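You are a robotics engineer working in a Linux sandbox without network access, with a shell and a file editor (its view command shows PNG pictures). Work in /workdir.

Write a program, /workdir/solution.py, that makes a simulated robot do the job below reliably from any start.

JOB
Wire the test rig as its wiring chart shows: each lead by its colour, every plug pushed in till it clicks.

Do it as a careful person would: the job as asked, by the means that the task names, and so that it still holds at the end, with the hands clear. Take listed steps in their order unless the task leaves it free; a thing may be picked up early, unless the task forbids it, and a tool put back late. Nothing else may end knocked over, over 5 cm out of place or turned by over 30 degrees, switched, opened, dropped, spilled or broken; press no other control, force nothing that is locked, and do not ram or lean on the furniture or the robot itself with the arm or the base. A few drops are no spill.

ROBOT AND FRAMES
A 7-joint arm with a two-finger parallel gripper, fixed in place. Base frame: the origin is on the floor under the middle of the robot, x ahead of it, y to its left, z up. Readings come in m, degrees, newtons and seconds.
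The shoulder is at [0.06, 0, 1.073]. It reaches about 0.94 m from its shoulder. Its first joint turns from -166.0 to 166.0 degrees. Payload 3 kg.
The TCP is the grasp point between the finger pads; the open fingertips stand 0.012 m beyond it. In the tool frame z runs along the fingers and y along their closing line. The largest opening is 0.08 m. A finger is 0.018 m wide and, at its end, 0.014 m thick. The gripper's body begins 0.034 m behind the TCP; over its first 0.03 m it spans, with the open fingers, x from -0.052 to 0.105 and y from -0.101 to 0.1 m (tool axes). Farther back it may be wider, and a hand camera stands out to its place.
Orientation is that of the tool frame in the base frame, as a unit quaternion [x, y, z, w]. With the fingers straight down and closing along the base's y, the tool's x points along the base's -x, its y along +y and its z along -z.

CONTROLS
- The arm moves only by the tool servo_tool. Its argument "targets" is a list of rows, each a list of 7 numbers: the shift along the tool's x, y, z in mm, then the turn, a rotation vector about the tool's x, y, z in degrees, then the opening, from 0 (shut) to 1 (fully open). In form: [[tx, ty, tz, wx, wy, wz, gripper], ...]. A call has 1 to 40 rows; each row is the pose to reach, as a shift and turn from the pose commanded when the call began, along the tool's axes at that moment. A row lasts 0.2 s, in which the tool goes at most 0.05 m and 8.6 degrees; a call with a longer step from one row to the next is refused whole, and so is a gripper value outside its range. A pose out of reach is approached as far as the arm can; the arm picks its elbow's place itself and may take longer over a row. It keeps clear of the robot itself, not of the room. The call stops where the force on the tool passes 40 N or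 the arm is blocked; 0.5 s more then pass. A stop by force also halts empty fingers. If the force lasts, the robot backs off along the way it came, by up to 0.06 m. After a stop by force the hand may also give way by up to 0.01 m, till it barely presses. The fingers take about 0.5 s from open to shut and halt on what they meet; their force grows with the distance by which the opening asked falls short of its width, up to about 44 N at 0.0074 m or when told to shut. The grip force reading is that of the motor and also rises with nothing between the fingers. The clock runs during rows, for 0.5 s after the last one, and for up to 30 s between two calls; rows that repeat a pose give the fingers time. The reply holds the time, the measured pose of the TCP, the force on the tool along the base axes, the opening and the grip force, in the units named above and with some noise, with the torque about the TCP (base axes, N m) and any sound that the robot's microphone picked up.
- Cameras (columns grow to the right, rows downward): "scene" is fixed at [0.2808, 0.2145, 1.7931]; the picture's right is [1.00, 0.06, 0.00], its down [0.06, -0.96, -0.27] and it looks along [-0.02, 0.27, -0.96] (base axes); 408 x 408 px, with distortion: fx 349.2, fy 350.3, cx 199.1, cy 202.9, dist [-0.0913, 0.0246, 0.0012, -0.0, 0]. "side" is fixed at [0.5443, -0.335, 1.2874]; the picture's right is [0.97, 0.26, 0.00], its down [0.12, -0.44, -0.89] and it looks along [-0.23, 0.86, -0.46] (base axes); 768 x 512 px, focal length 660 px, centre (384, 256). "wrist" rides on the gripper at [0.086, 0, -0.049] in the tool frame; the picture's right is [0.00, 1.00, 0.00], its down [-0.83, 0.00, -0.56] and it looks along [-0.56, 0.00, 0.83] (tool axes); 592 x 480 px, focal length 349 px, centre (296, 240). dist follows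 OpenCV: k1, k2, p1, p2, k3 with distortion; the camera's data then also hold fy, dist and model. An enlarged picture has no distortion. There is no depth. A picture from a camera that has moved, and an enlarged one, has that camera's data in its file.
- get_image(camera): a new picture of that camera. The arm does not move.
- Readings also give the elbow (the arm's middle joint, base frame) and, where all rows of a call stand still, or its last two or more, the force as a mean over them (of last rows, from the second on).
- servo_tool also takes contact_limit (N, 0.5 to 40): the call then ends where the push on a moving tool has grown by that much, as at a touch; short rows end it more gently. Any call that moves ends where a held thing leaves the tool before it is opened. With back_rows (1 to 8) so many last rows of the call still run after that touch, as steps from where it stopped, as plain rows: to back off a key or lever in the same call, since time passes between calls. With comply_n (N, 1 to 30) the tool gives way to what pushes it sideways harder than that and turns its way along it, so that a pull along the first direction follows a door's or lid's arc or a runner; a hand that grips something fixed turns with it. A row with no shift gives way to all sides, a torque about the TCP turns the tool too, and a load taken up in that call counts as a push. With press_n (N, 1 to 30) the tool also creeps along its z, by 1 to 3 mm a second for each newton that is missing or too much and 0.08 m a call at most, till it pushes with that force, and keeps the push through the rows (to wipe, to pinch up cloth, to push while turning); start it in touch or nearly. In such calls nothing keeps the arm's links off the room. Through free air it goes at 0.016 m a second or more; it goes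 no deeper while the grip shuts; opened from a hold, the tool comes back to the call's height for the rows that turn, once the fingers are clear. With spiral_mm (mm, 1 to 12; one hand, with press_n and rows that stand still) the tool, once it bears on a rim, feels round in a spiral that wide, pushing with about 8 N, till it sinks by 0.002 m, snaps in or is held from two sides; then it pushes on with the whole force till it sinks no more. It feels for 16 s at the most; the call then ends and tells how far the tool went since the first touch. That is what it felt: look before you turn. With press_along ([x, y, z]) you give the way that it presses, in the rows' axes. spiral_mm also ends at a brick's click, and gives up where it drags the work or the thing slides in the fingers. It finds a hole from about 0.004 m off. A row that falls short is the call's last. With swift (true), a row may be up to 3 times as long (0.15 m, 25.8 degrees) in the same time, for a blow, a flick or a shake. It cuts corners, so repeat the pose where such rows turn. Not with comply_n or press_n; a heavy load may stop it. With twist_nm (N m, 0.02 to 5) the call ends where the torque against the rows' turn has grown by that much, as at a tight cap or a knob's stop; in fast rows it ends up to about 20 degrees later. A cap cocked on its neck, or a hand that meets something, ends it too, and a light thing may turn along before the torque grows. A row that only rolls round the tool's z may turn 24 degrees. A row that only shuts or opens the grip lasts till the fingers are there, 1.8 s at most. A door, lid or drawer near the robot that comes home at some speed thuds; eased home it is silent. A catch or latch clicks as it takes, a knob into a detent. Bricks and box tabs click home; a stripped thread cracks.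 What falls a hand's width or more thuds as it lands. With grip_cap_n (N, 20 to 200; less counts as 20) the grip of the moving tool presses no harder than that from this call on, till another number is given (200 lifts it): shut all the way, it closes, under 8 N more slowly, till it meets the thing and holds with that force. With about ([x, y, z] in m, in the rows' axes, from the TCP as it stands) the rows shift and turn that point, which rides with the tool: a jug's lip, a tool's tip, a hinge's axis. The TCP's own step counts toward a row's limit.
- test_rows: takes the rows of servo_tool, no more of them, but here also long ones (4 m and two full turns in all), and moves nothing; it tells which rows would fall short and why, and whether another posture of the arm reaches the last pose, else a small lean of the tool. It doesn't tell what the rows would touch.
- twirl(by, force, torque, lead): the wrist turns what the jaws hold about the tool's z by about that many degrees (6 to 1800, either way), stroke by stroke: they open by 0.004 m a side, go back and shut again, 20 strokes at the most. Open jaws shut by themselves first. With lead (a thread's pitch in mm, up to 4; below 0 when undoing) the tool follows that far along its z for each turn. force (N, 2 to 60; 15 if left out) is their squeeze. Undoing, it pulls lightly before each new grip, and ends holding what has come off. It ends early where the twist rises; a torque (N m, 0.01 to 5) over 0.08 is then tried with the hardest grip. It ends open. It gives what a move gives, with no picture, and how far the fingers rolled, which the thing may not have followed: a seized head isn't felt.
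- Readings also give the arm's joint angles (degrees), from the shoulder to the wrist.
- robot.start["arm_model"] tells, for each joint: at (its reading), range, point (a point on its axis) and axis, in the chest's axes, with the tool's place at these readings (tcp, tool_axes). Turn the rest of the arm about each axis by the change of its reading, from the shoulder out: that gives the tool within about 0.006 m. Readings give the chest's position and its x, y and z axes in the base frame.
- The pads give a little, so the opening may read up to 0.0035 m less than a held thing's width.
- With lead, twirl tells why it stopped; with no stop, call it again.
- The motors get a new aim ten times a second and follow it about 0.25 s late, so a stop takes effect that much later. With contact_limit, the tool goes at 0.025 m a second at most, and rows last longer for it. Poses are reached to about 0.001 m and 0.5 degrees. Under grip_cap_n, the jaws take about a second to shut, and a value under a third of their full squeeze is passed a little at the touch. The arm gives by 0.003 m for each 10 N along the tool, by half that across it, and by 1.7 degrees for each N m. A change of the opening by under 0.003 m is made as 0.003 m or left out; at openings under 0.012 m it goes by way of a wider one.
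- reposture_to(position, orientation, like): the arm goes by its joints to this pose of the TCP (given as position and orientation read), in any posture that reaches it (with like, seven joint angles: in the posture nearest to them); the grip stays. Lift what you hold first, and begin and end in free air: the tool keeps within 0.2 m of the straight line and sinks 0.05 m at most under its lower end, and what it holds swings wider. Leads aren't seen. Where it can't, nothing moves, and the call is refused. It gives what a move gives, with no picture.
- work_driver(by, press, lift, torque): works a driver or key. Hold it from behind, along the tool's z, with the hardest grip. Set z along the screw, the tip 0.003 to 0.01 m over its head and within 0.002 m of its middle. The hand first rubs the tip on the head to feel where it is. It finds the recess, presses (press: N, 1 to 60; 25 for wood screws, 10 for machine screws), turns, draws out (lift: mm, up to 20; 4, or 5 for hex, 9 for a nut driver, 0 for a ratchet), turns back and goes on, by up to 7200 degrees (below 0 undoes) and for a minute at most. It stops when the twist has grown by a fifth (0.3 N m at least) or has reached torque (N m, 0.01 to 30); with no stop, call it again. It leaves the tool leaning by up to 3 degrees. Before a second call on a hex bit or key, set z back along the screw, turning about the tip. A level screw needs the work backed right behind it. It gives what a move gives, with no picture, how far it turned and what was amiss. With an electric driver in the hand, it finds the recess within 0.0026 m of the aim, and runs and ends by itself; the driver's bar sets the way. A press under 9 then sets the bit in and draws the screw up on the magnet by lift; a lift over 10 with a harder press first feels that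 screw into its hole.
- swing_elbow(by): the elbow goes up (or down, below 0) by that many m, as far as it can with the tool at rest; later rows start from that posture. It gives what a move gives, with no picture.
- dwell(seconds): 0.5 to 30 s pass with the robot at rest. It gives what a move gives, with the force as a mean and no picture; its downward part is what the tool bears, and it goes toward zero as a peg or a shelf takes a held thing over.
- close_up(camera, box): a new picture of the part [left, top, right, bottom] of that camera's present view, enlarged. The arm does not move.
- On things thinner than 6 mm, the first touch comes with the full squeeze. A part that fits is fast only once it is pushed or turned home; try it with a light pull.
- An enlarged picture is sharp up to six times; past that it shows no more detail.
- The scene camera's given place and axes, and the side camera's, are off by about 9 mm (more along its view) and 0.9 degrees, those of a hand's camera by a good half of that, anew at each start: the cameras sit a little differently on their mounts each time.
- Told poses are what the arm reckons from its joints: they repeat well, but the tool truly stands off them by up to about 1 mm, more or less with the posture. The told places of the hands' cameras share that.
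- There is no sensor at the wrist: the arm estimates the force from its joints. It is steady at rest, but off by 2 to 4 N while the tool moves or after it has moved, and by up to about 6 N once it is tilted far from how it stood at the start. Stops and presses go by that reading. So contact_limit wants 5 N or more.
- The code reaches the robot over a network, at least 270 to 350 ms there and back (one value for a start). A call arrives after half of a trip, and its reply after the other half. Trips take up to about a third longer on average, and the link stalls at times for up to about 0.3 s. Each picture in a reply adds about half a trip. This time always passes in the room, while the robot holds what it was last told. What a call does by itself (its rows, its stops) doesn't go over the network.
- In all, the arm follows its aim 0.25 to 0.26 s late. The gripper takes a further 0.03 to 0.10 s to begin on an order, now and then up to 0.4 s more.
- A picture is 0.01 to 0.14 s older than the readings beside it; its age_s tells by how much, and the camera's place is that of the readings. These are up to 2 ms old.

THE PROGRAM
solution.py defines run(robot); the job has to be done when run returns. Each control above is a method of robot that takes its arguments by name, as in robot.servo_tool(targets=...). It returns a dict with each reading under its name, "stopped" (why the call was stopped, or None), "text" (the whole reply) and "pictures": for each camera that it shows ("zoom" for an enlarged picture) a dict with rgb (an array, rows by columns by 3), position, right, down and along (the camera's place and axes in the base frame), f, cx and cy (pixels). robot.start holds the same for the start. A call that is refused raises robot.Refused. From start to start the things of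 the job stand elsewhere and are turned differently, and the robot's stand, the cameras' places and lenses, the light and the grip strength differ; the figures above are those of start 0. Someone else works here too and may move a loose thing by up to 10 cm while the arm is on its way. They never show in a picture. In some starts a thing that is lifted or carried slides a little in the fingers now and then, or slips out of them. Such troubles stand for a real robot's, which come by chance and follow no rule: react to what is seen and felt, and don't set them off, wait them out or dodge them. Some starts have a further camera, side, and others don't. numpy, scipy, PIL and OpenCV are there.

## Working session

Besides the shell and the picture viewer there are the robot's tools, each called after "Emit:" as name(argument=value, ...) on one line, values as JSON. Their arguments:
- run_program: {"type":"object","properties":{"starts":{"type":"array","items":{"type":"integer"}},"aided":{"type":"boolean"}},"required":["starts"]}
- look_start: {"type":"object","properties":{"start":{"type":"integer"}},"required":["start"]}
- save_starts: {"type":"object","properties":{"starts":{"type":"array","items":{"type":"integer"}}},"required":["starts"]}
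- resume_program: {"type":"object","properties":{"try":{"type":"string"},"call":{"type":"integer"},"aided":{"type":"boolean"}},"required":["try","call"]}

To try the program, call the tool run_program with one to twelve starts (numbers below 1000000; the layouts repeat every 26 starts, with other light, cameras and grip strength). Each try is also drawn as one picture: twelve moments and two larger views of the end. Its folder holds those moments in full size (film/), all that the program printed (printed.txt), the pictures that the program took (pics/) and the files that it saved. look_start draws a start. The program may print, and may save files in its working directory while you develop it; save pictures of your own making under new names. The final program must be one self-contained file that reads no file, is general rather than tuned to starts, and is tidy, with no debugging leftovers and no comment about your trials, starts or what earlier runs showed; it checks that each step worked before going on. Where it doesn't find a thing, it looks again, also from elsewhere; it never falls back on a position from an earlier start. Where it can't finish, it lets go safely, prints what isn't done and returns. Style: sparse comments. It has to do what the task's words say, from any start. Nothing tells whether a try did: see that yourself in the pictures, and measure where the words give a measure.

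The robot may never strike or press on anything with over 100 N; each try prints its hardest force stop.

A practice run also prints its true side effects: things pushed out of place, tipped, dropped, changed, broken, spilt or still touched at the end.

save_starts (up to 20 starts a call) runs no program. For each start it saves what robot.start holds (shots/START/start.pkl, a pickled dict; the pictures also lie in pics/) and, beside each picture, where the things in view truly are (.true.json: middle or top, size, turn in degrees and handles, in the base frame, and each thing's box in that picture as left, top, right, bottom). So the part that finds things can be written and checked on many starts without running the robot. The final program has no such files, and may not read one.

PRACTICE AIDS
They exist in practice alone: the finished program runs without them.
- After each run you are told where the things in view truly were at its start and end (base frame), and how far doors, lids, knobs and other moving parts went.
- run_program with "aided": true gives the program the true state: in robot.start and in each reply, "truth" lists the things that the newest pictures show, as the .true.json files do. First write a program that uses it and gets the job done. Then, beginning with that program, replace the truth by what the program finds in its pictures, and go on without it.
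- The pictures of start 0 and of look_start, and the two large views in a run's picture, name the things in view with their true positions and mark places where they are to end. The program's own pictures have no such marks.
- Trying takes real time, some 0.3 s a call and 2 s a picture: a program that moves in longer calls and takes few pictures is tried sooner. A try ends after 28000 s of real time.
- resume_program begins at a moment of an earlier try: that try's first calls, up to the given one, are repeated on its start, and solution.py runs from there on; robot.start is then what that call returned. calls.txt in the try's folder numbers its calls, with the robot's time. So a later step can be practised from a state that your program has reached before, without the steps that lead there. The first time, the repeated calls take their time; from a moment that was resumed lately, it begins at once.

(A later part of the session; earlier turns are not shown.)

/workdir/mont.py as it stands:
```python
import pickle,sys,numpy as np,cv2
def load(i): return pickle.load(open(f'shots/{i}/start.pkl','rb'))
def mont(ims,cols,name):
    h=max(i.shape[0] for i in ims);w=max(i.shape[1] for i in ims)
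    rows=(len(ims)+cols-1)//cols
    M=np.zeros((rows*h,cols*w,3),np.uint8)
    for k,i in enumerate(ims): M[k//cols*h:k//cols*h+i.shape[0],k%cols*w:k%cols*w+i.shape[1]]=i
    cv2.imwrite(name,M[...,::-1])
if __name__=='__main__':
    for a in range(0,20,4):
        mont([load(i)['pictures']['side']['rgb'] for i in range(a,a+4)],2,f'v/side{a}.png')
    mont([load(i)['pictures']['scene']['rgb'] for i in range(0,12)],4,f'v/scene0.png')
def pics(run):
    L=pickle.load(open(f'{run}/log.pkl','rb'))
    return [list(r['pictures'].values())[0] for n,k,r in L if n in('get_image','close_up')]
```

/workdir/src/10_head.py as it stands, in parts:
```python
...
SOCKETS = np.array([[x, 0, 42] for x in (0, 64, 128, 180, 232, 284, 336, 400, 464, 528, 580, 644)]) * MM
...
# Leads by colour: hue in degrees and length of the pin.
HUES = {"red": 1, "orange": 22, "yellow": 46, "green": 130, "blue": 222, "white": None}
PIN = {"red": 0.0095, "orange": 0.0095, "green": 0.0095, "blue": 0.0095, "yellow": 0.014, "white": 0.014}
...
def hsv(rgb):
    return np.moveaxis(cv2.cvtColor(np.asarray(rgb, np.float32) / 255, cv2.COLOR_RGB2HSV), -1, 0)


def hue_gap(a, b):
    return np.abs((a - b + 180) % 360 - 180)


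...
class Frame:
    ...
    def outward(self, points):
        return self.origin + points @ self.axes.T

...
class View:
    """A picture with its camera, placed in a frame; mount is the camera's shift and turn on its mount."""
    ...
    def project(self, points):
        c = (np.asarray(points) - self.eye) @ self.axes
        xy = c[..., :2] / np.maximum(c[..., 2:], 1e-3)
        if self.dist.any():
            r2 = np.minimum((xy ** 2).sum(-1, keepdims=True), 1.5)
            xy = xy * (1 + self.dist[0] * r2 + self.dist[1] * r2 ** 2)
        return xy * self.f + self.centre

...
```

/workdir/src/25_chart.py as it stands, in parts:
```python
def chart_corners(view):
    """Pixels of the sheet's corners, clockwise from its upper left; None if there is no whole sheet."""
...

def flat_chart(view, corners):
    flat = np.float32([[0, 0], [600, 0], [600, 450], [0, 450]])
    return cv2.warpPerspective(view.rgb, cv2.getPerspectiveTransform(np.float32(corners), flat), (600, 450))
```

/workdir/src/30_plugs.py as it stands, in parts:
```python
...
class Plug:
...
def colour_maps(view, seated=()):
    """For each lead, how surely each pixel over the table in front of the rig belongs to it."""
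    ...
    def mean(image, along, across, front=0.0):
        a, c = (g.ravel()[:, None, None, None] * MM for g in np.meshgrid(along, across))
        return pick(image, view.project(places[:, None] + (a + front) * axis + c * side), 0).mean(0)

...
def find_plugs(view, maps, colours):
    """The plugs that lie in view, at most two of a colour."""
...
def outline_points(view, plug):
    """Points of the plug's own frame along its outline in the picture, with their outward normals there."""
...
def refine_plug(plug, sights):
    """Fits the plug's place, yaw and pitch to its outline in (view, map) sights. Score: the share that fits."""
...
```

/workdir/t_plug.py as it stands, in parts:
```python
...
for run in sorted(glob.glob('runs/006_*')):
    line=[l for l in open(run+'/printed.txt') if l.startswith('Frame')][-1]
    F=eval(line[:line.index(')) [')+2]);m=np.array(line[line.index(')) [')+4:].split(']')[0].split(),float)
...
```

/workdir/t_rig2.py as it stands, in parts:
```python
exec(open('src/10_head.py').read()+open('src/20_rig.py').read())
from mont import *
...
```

View /workdir/v/b.png

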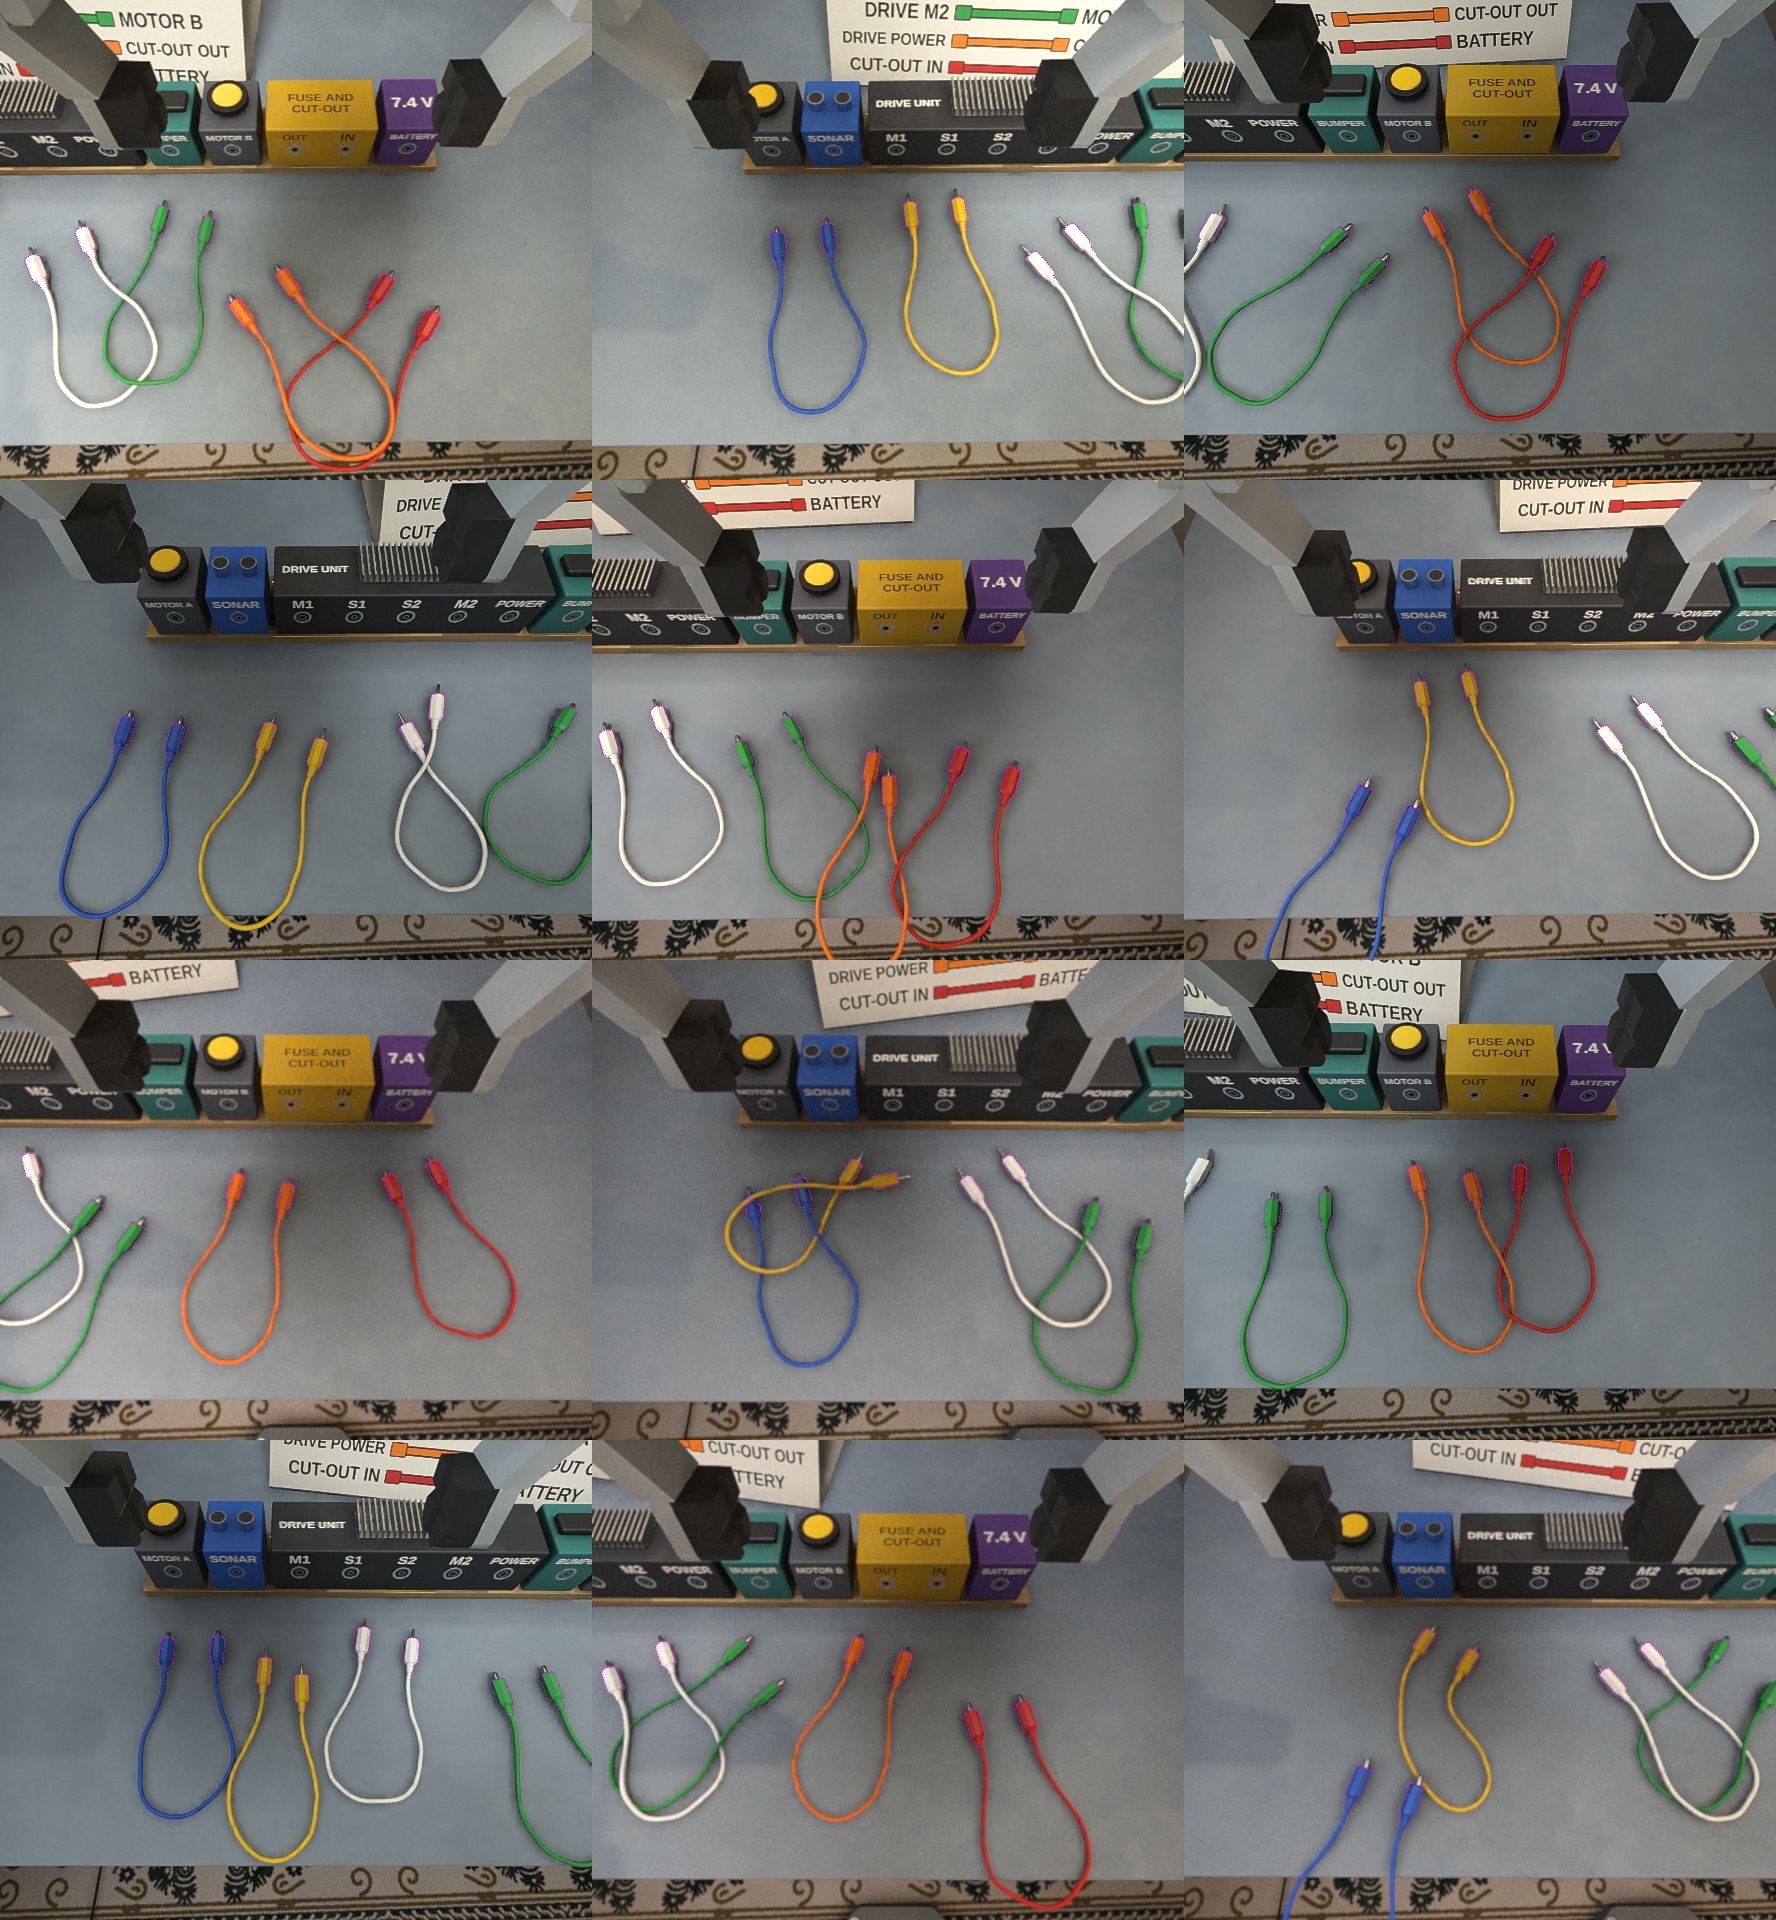

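View /workdir/start0/pics/000_side.png

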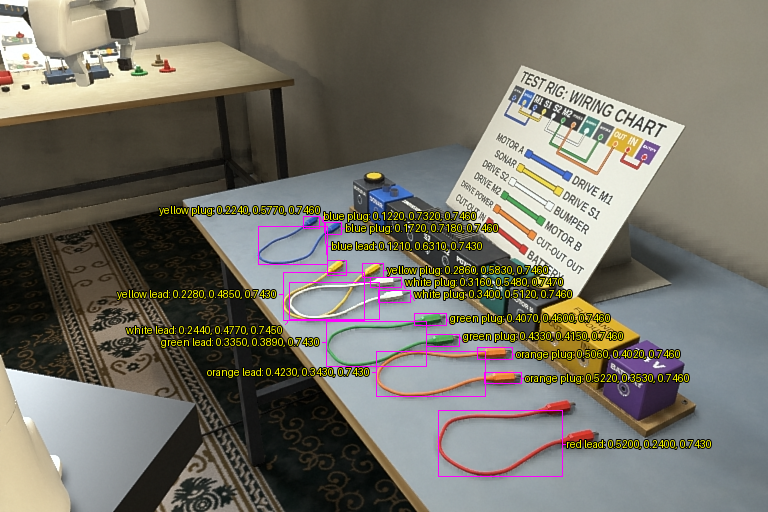

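View /workdir/v/a.png

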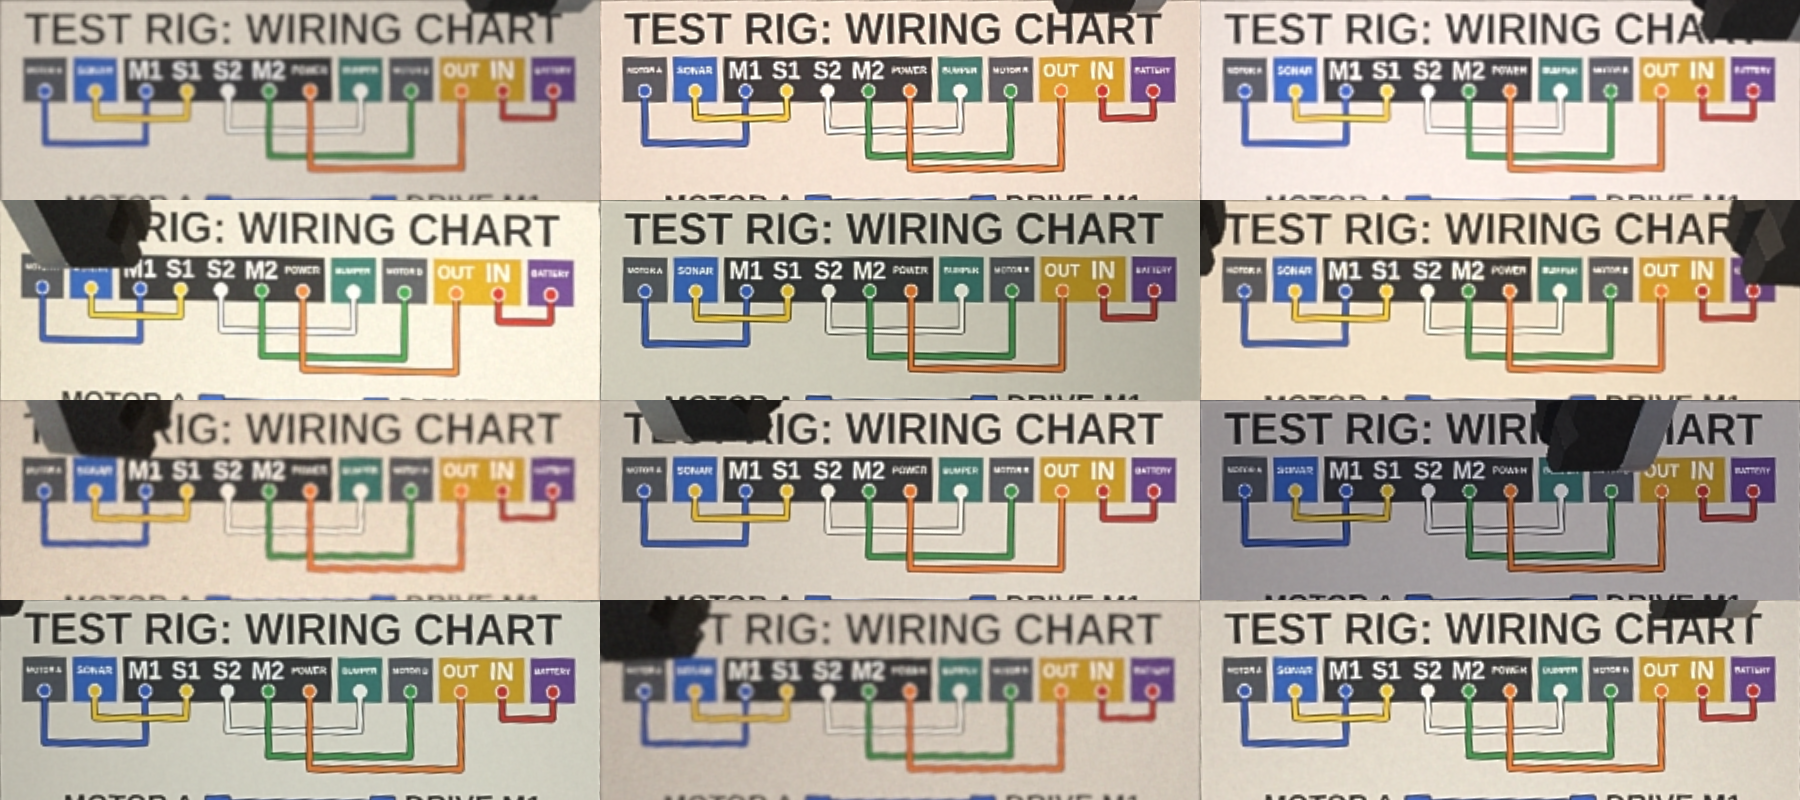

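```bash
cd /workdir && sed -n '/^def run/,$p' solution.py | head -90; ls runs/006_start1 runs/006_start1/pics; nproc
```

```text
def run(robot):
    arm=Arm(robot)
    q=[q for c in ('scene','wrist','side') if (q:=find_rig(View(robot.start['pictures'][c],arm.frame))) is not None][0]
    arm.frame=arm.frame.then(q);print(arm.frame)
    q=find_rig(arm.look_at([RIG_MIDDLE,0,0.042],0.5,tilt=3));arm.frame=arm.frame.then(q);print(arm.frame,arm.reply['joint angles'])
    arm.travel([RIG_MIDDLE,-0.06,0.36],hand(0,22));arm.look();print(arm.reply['joint angles'])
    S=[]
    for x,yaw,tilt,d in ((0.09,35,15,0.22),(0.13,-15,18,0.2),(0.30,0,-10,0.2),(0.36,35,15,0.22),(0.52,-35,15,0.22),(0.58,15,18,0.2)):
        v=arm.look_at([x,0,0.042],d,yaw,tilt);S.append((v.picture,find_rings(v,0.02)));print([k for k,_ in S[-1][1]],arm.reply['joint angles'])
    f,m,e=adjust(S,arm.frame);print(f,m.round(4),e);arm.frame,arm.mount=f,m
    arm.travel([0.8,-0.1,0.12],hand(0,0),opening=0)
    arm.move(([0.8,-0.1,0.024],hand()))
    arm.move(([0.8,-0.1,0.0],hand()),contact_limit=5,step=0.002);print(arm.reply['text'])
    z=arm.reply['position'][2]-0.012
    arm.move(([0.8,-0.1,0.12],hand()),opening=0.08);print(arm.place)
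    f,m,e=adjust(S,arm.frame,z);print(f,m.round(4),e);arm.frame,arm.mount=f,m
    T={}
    for x in (0.53,0.12):
        arm.look_at([x,-0.09,0],0.36,0,-12);print(arm.reply['joint angles'])
        for t in _rec.log[-1][2]['truth']:
            if 'plug' in t['name']: T[tuple(t['centre'])]=t
    for t in sorted(T.values(),key=lambda t:((t['centre']-f.origin)@f.axes)[0])[1::2]:
        c=(t['centre']-f.origin)@f.axes;A=hand(t['yaw']-f.yaw,-10)
        ok=arm.travel(c+EZ*0.17-A@CAMERA_AT,A);arm.look();print(t['name'],ok,arm.reply['joint angles'])


_run = run
class _Rec:
    def __init__(s, robot):
        s.r = robot; s.start = robot.start; s.Refused = robot.Refused; s.log = [('start', {}, robot.start)]
    def __getattr__(s, name):
        def call(**kw):
            try:
                r = getattr(s.r, name)(**kw)
            except s.Refused as e:
                print('REFUSED', name, e); s.log.append((name, kw, str(e))); raise
            s.log.append((name, kw, r)); return r
        return call
def run(robot):
    import pickle
    global _rec
    _rec = _Rec(robot)
    try:
        _run(_rec)
    finally:
        pickle.dump(_rec.log, open('log.pkl', 'wb'))
runs/006_start1:
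calls.txt
film
film.png
log.pkl
pics
printed.txt
solution.py

runs/006_start1/pics:
000_scene.json
000_scene.png
000_side.json
000_side.png
000_wrist.json
000_wrist.png
002_wrist.json
002_wrist.png
005_wrist.json
005_wrist.png
007_wrist.json
007_wrist.png
010_wrist.json
010_wrist.png
012_wrist.json
012_wrist.png
015_wrist.json
015_wrist.png
017_wrist.json
017_wrist.png
020_wrist.json
020_wrist.png
027_wrist.json
027_wrist.png
030_wrist.json
030_wrist.png
032_wrist.json
032_wrist.png
035_wrist.json
035_wrist.png
037_wrist.json
037_wrist.png
039_wrist.json
039_wrist.png
042_wrist.json
042_wrist.png
2
```

```bash
cd /workdir && cat > /tmp/edit.py <<'EOF'
s=open('src/25_chart.py').read()
i=s.index('def flat_chart')
s=s[:i]+'''def read_chart(view):
    """The colour that the chart gives to each socket; None if it can't be read."""
    corners = chart_corners(view)
    if corners is None:
        return None
    flatten = cv2.getPerspectiveTransform(np.float32(corners), np.float32([[0, 0], [600, 0], [600, 450], [0, 450]]))
    sheet = cv2.warpPerspective(view.rgb, flatten, (600, 450)).astype(np.float32)
    paper = np.percentile(sheet[172:186], 70, axis=0)
    sheet = cv2.GaussianBlur(np.minimum(sheet / ndimage.median_filter(paper, (61, 1)), 1), (0, 0), 0.8)
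    _, s, v = hsv(255 * sheet)
    colours = []
    for column in (44.5 + 790 * SOCKETS[:, 0]).round().astype(int):
        beside = sheet[88:116, column - 12:column + 13].min(2).mean(1)
        row = 88 + np.diff(beside).argmax() + 4  # the wire's stub begins under the drawn module
        stub = np.s_[row:row + 6, column - 9:column + 10]
        k = (s * v)[stub].mean(0).argmax()
        hue, saturation, _ = hsv(255 * sheet[stub][None, :, k].mean(1, keepdims=True)).ravel()
        colours.append("white" if saturation < 0.25 else min(HUES, key=lambda c: hue_gap(hue, HUES[c])))
    return colours if all(colours.count(c) == 2 for c in colours) else None


'''
open('src/25_chart.py','w').write(s)
s=open('src/10_head.py').read()
s=s.replace(', "blue": 222, "white": None}',', "blue": 222}')
open('src/10_head.py','w').write(s)
EOF
python3 /tmp/edit.py
cat > lib.py <<'EOF'
import glob,re,time,pickle
exec(''.join(open(f).read() for f in sorted(glob.glob('/workdir/src/[1234]*.py'))))
from mont import *
from numpy import array
def old_views(run):
    line=[l for l in open(run+'/printed.txt') if l.startswith('Frame')][-1]
    F=eval(line[:line.index(')) [')+2]);m=np.array(line[line.index(')) [')+4:].split(']')[0].split(),float)
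    return [View(p,F,m) for p in pics(run)]
EOF
cat > t2.py <<'EOF'
from lib import *
ims=[]
for run in sorted(glob.glob('runs/006_*')):
    V=old_views(run)
    print(run,''.join(c[0] for c in read_chart(V[1]) or []))
    if run[-2:] in('15','16','21'):
        for v in V[10:]:
            M=colour_maps(v);P=find_plugs(v,M,['white'])
            R=[refine_plug(p,[(v,M['white'])]) for p in P]
            if any(r.score<0.7 for r in R):
                im=v.rgb.copy()
                for r in R:
                    for u in v.project(r.outward(outline_points(v,r)[0])): cv2.circle(im,tuple(u.round().astype(int)),1,(255,0,255))
                ims+=[im[::-1,::-1],np.dstack([M['white']*255]*3).astype(np.uint8)[::-1,::-1]]
mont([cv2.resize(i,None,fx=.7,fy=.7,interpolation=cv2.INTER_AREA) for i in ims[:16]],4,'v/a.png')
EOF
python3 t2.py
```

```text
runs/006_start1 bybywgowgorr
runs/006_start11 bybywgowgorr
runs/006_start13 bybywgowgorr
runs/006_start15 bybywgowgorr
runs/006_start16 bybywgowgorr
runs/006_start19 bybywgowgorr
runs/006_start21 bybywgowgorr
runs/006_start22 bybywgowgorr
runs/006_start24 bybywgowgorr
runs/006_start36 bybywgowgorr
runs/006_start4 bybywgowgorr
runs/006_start5 bybywgowgorr
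```

View /workdir/v/a.png

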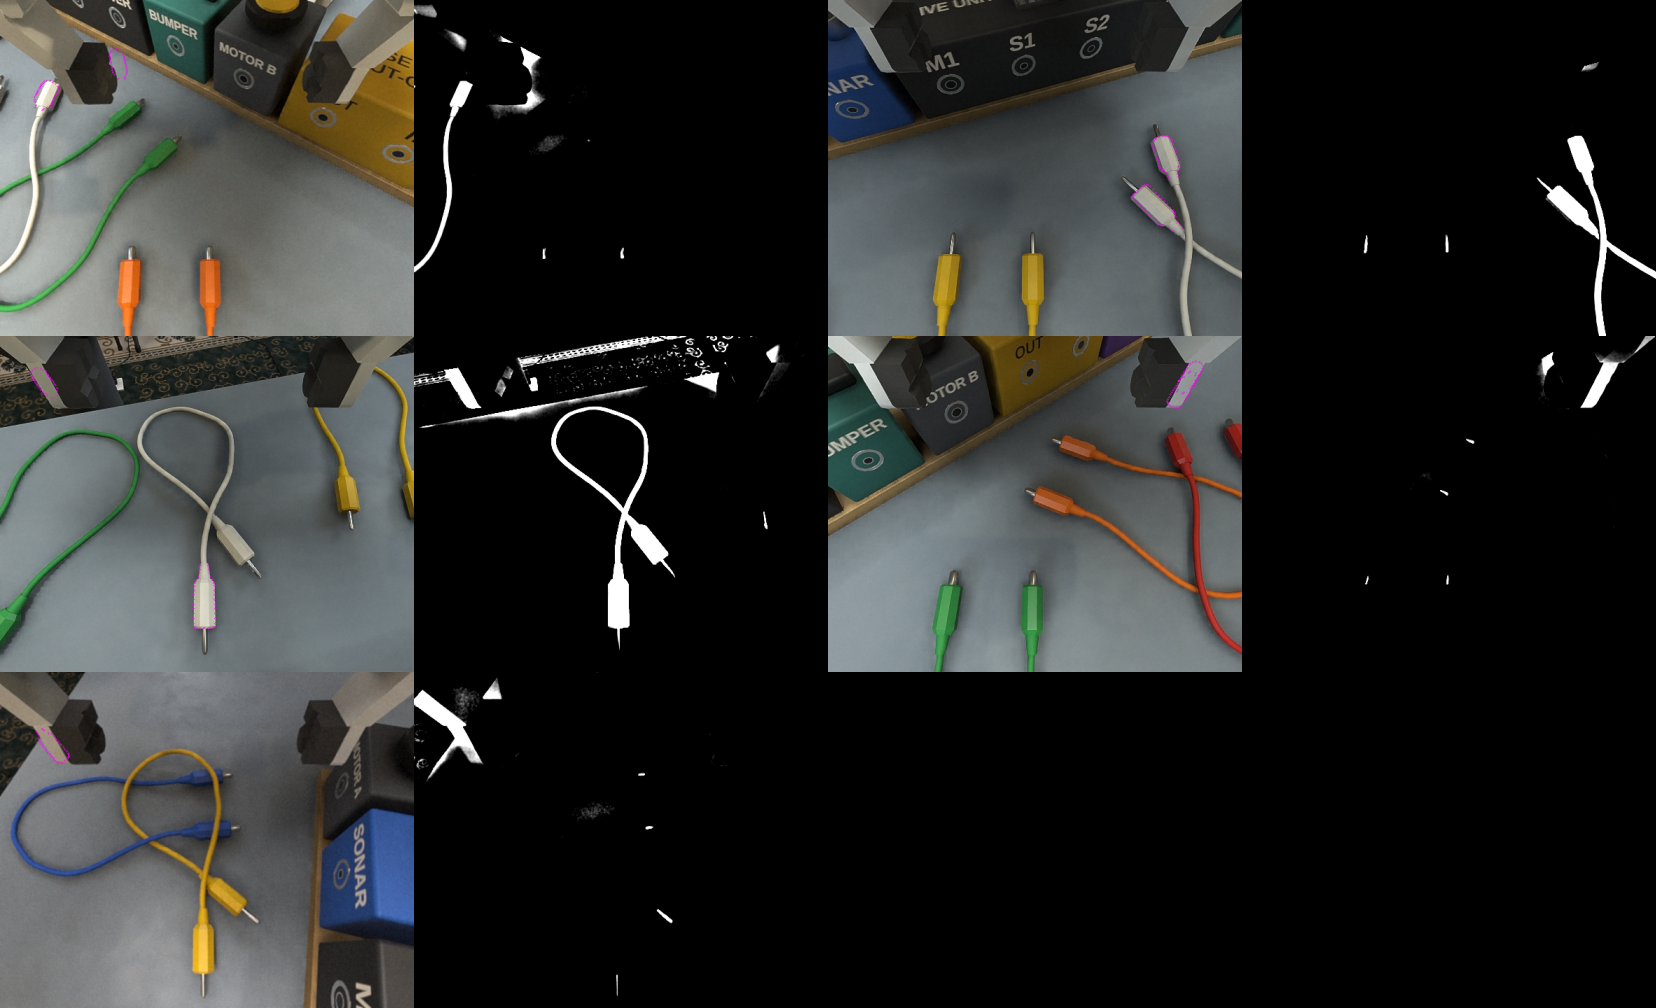

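```bash
cd /workdir && python3 - <<'EOF'
import pickle,glob,numpy as np
for run in sorted(glob.glob('runs/006_*')):
    L=pickle.load(open(run+'/log.pkl','rb'))
    S=[r for n,k,r in L if n=='servo_tool']
    idx=[i for i,(n,k,r) in enumerate(L) if n=='get_image']
    o=[]
    for i in (idx[3],idx[7],idx[8],idx[9]):
        r=L[i-1][2];o.append(r.get("joints allow a turn about the tool's z of"))
    print(run[8:],o,L[idx[3]-1][2]['joint angles'],[n for n,k,r in L if n=='reposture_to'])
print(L[0][2]['arm_model'])
print(S[-1]['text'])
EOF
grep -n "contact_limit" runs/005_start0/solution.py | head
```

```text
_start1 [[100.0, -290.0], [190.0, -220.0], [120.0, -200.0], [90.0, -270.0]] [72.6, 30.5, 3.5, 108.3, -28.9, 31.1, 68.6] []
_start11 [[90.0, -300.0], [190.0, -230.0], [120.0, -210.0], [80.0, -250.0]] [16.5, 33.7, -24.7, 107.5, -3.1, 30.8, 59.7] ['reposture_to']
_start13 [[90.0, -300.0], [190.0, -230.0], [110.0, -260.0], [90.0, -250.0]] [76.5, 40.7, -37.9, 103.3, 13.3, 34.5, 52.5] []
_start15 [[90.0, -300.0], [190.0, -220.0], [120.0, -200.0], [80.0, -270.0]] [83.5, 36.2, -4.7, 100.5, -20.1, 33.4, 66.2] ['reposture_to']
_start16 [[90.0, -290.0], [180.0, -220.0], [120.0, -200.0], [80.0, -270.0]] [87.1, 36.0, -8.6, 99.1, -15.5, 34.7, 62.9] ['reposture_to', 'reposture_to']
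_start19 [[90.0, -290.0], [190.0, -220.0], [120.0, -200.0], [80.0, -270.0]] [81.7, 36.4, -2.9, 100.3, -21.4, 33.0, 65.9] ['reposture_to']
_start21 [[90.0, -300.0], [180.0, -240.0], [120.0, -210.0], [80.0, -280.0]] [51.9, 34.5, -10.5, 102.8, -17.2, 34.8, 72.4] ['reposture_to']
_start22 [[80.0, -300.0], [180.0, -240.0], [110.0, -220.0], [80.0, -280.0]] [70.5, 41.9, -28.8, 95.7, 4.0, 38.3, 62.0] ['reposture_to']
_start24 [[90.0, -300.0], [190.0, -220.0], [120.0, -200.0], [80.0, -280.0]] [92.7, 28.4, -15.2, 115.4, -15.0, 26.1, 63.0] []
_start36 [[90.0, -290.0], [180.0, -220.0], [120.0, -210.0], [90.0, -270.0]] [41.2, 42.5, -8.9, 88.0, -12.4, 39.0, 59.7] ['reposture_to']
_start4 [[90.0, -300.0], [170.0, -230.0], [160.0, -200.0], [70.0, -290.0]] [-19.8, 32.6, 13.9, 105.7, -37.3, 36.7, 81.1] []
_start5 [[100.0, -290.0], [190.0, -220.0], [120.0, -200.0], [90.0, -270.0]] [87.0, 32.8, -12.3, 106.7, -13.2, 29.3, 58.4] []
{'at': [51.63, -1.91, 0.66, 127.14, -0.04, 54.87, 52.28], 'range': [[-164.0, 164.0], [-99.0, 99.0], [-164.0, 164.0], [6.0, 174.0], [-164.0, 164.0], [-33.0, 179.0], [-209.0, 119.0]], 'point': [[0.06, 0.0, 0.0], [0.06, 0.0, 0.0], [0.0535, -0.0083, 0.3158], [0.1039, 0.057, 0.3186], [0.3249, 0.3427, 0.1645], [0.3249, 0.3427, 0.1645], [0.3787, 0.4122, 0.0574]], 'axis': [[0.0, 0.0, 1.0], [-0.784, 0.6208, 0.0], [-0.0207, -0.0262, 0.9994], [-0.7911, 0.6117, -0.0004], [0.4999, 0.6461, -0.5768], [-0.7913, 0.6114, -0.0009], [-0.0003, -0.0018, -1.0]], 'slides': [False, False, False, False, False, False, False], 'tcp': [0.3787, 0.412, -0.0426], 'tool_axes': [[-1.0, -0.0006, 0.0003], [-0.0006, 1.0, -0.0018], [-0.0003, -0.0018, -1.0]]}
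time: 48.5
position: [0.5226, 0.379, 0.8535]
orientation: [-0.606, 0.791, -0.052, -0.071]
ft_force: [0.3, -0.2, 0.1]
torque: [-0.02, 0.02, 0.03]
grip_width: 0.0801
grip_force: 0.1
joint angles: [30.2, 30.1, 11.0, 109.2, -14.4, 50.5, -24.7]
elbow: [0.25, 0.129, 1.306]
joints allow a turn about the tool's z of: [180.0, -210.0]
chest position: [0.0001, 0.0, 1.073]
chest axes: [[1.0, 0.0, 0.0], [0.0, 1.0, 0.0], [0.0, 0.0, 1.0]]
56:        a.go(c+UP*0.015,R);a.go(c+UP*0.008,R,contact_limit=6);show('down',k)
```

```bash
cd /workdir && ls src && grep -n "HUES =" src/10_head.py && tail -25 src/25_chart.py | head -5; sed -n 40,100p runs/005_start0/solution.py
```

```text
10_head.py
20_rig.py
25_chart.py
30_plugs.py
50_arm.py
23:MARK_HUES = {"yellow": (46, 13, 0.55), "blue": (220, 14, 0.55), "teal": (170, 24, 0.3), "purple": (272, 26, 0.33)}
26:HUES = {"red": 1, "orange": 22, "yellow": 46, "green": 130, "blue": 222}
    low, high = np.split(np.argsort(rays[:, 2]), 2)
    return corners[[*high[np.argsort(rays[high, 0])], *low[np.argsort(-rays[low, 0])]]]


def read_chart(view):
    u=unit((S[-1]-S[0])*[1,1,0]);n=np.cross(UP,u);F=np.array([u,n,UP])
    side=robot.start['pictures']['side']
    def pic(tag,box=None,cam='wrist'):
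        r=robot.get_image(camera=cam) if box is None else robot.close_up(camera=cam,box=[int(b) for b in box])
        log.append((tag,r,a.last['position'],a.last['orientation']))
        return r
    def show(t,k):
        r=a.last
        print(t,r['time'],((a.p-S[k])@F.T*1000).round(1),(F@r['ft_force']).round(1),r['grip_width'],r['grip_force'],r['stopped'],{k:v for k,v in r.items() if k not in('stopped','text','time','position','orientation','ft_force','torque','grip_width','grip_force','joint angles','elbow',"joints allow a turn about the tool's z of",'chest position','chest axes','truth','pictures')})
    for name,k,pin in (('blue',0,0.010),('blue',2,0.010),('white',7,0.014),('white',4,0.014)):
        T=[t for t in pic('side',cam='side')['truth'] if t['name']==name+' plug' and t['centre'][2]<0.77];print(T)
        t=min(T,key=lambda t:np.linalg.norm(t['centre']-S[k]))
        yaw=np.radians(t['yaw']);h=np.array([-np.sin(yaw),np.cos(yaw),0])
        c=np.array(t['centre'])-h*(pin-0.01)/2-h*0.002;c[2]=0.7465
        R=hand(h,12)
        a.go(c+UP*0.07,R,g=0.35);show('above',k)
        a.go(c+UP*0.015,R);a.go(c+UP*0.008,R,contact_limit=6);show('down',k)
        a.go(a.p,g=0,hold=2);show('shut',k)
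        off=a.R.T@(c-a.p);off[1]=0;ax=a.R.T@h;print(off,ax)
        pic('held',[196,260,396,422])
        a.go(a.p+UP*0.04-h*0.01);show('lift',k)
        R=hand(n,12);goal=S[k]-n*(0.016+pin)-R@off
        a.go(goal-n*0.02,R,step=0.02);show('front',k)
        pic('front');pic('frontz',[196,260,396,422])
        for i in range(3):
            a.go(goal-n*0.003,R);show('near',k);print((a.p-goal)@F.T*1000,Rot.from_matrix(a.R.T@R).as_rotvec(degrees=True))
        c2=proj(side,S[k]-n*0.02);pic('sidez',[c2[0]-60,c2[1]-50,c2[0]+60,c2[1]+30],'side')
        for i in range(14):
            a.go(a.p+n*0.002,hold=2);show('in',k)
            if F[1]@a.last['ft_force']<-28 or 'click' in a.last['text']: break
        print(a.last['text'])
        pic('inz',[196,260,396,422]);pic('sidez',[c2[0]-60,c2[1]-50,c2[0]+60,c2[1]+30],'side')
        a.go(a.p,g=0.35,hold=2);show('open',k)
        a.go(a.p+UP*0.07-n*0.02);pic('after')
    pic('side',cam='side')
    pickle.dump(log,open('log.pkl','wb'))
```

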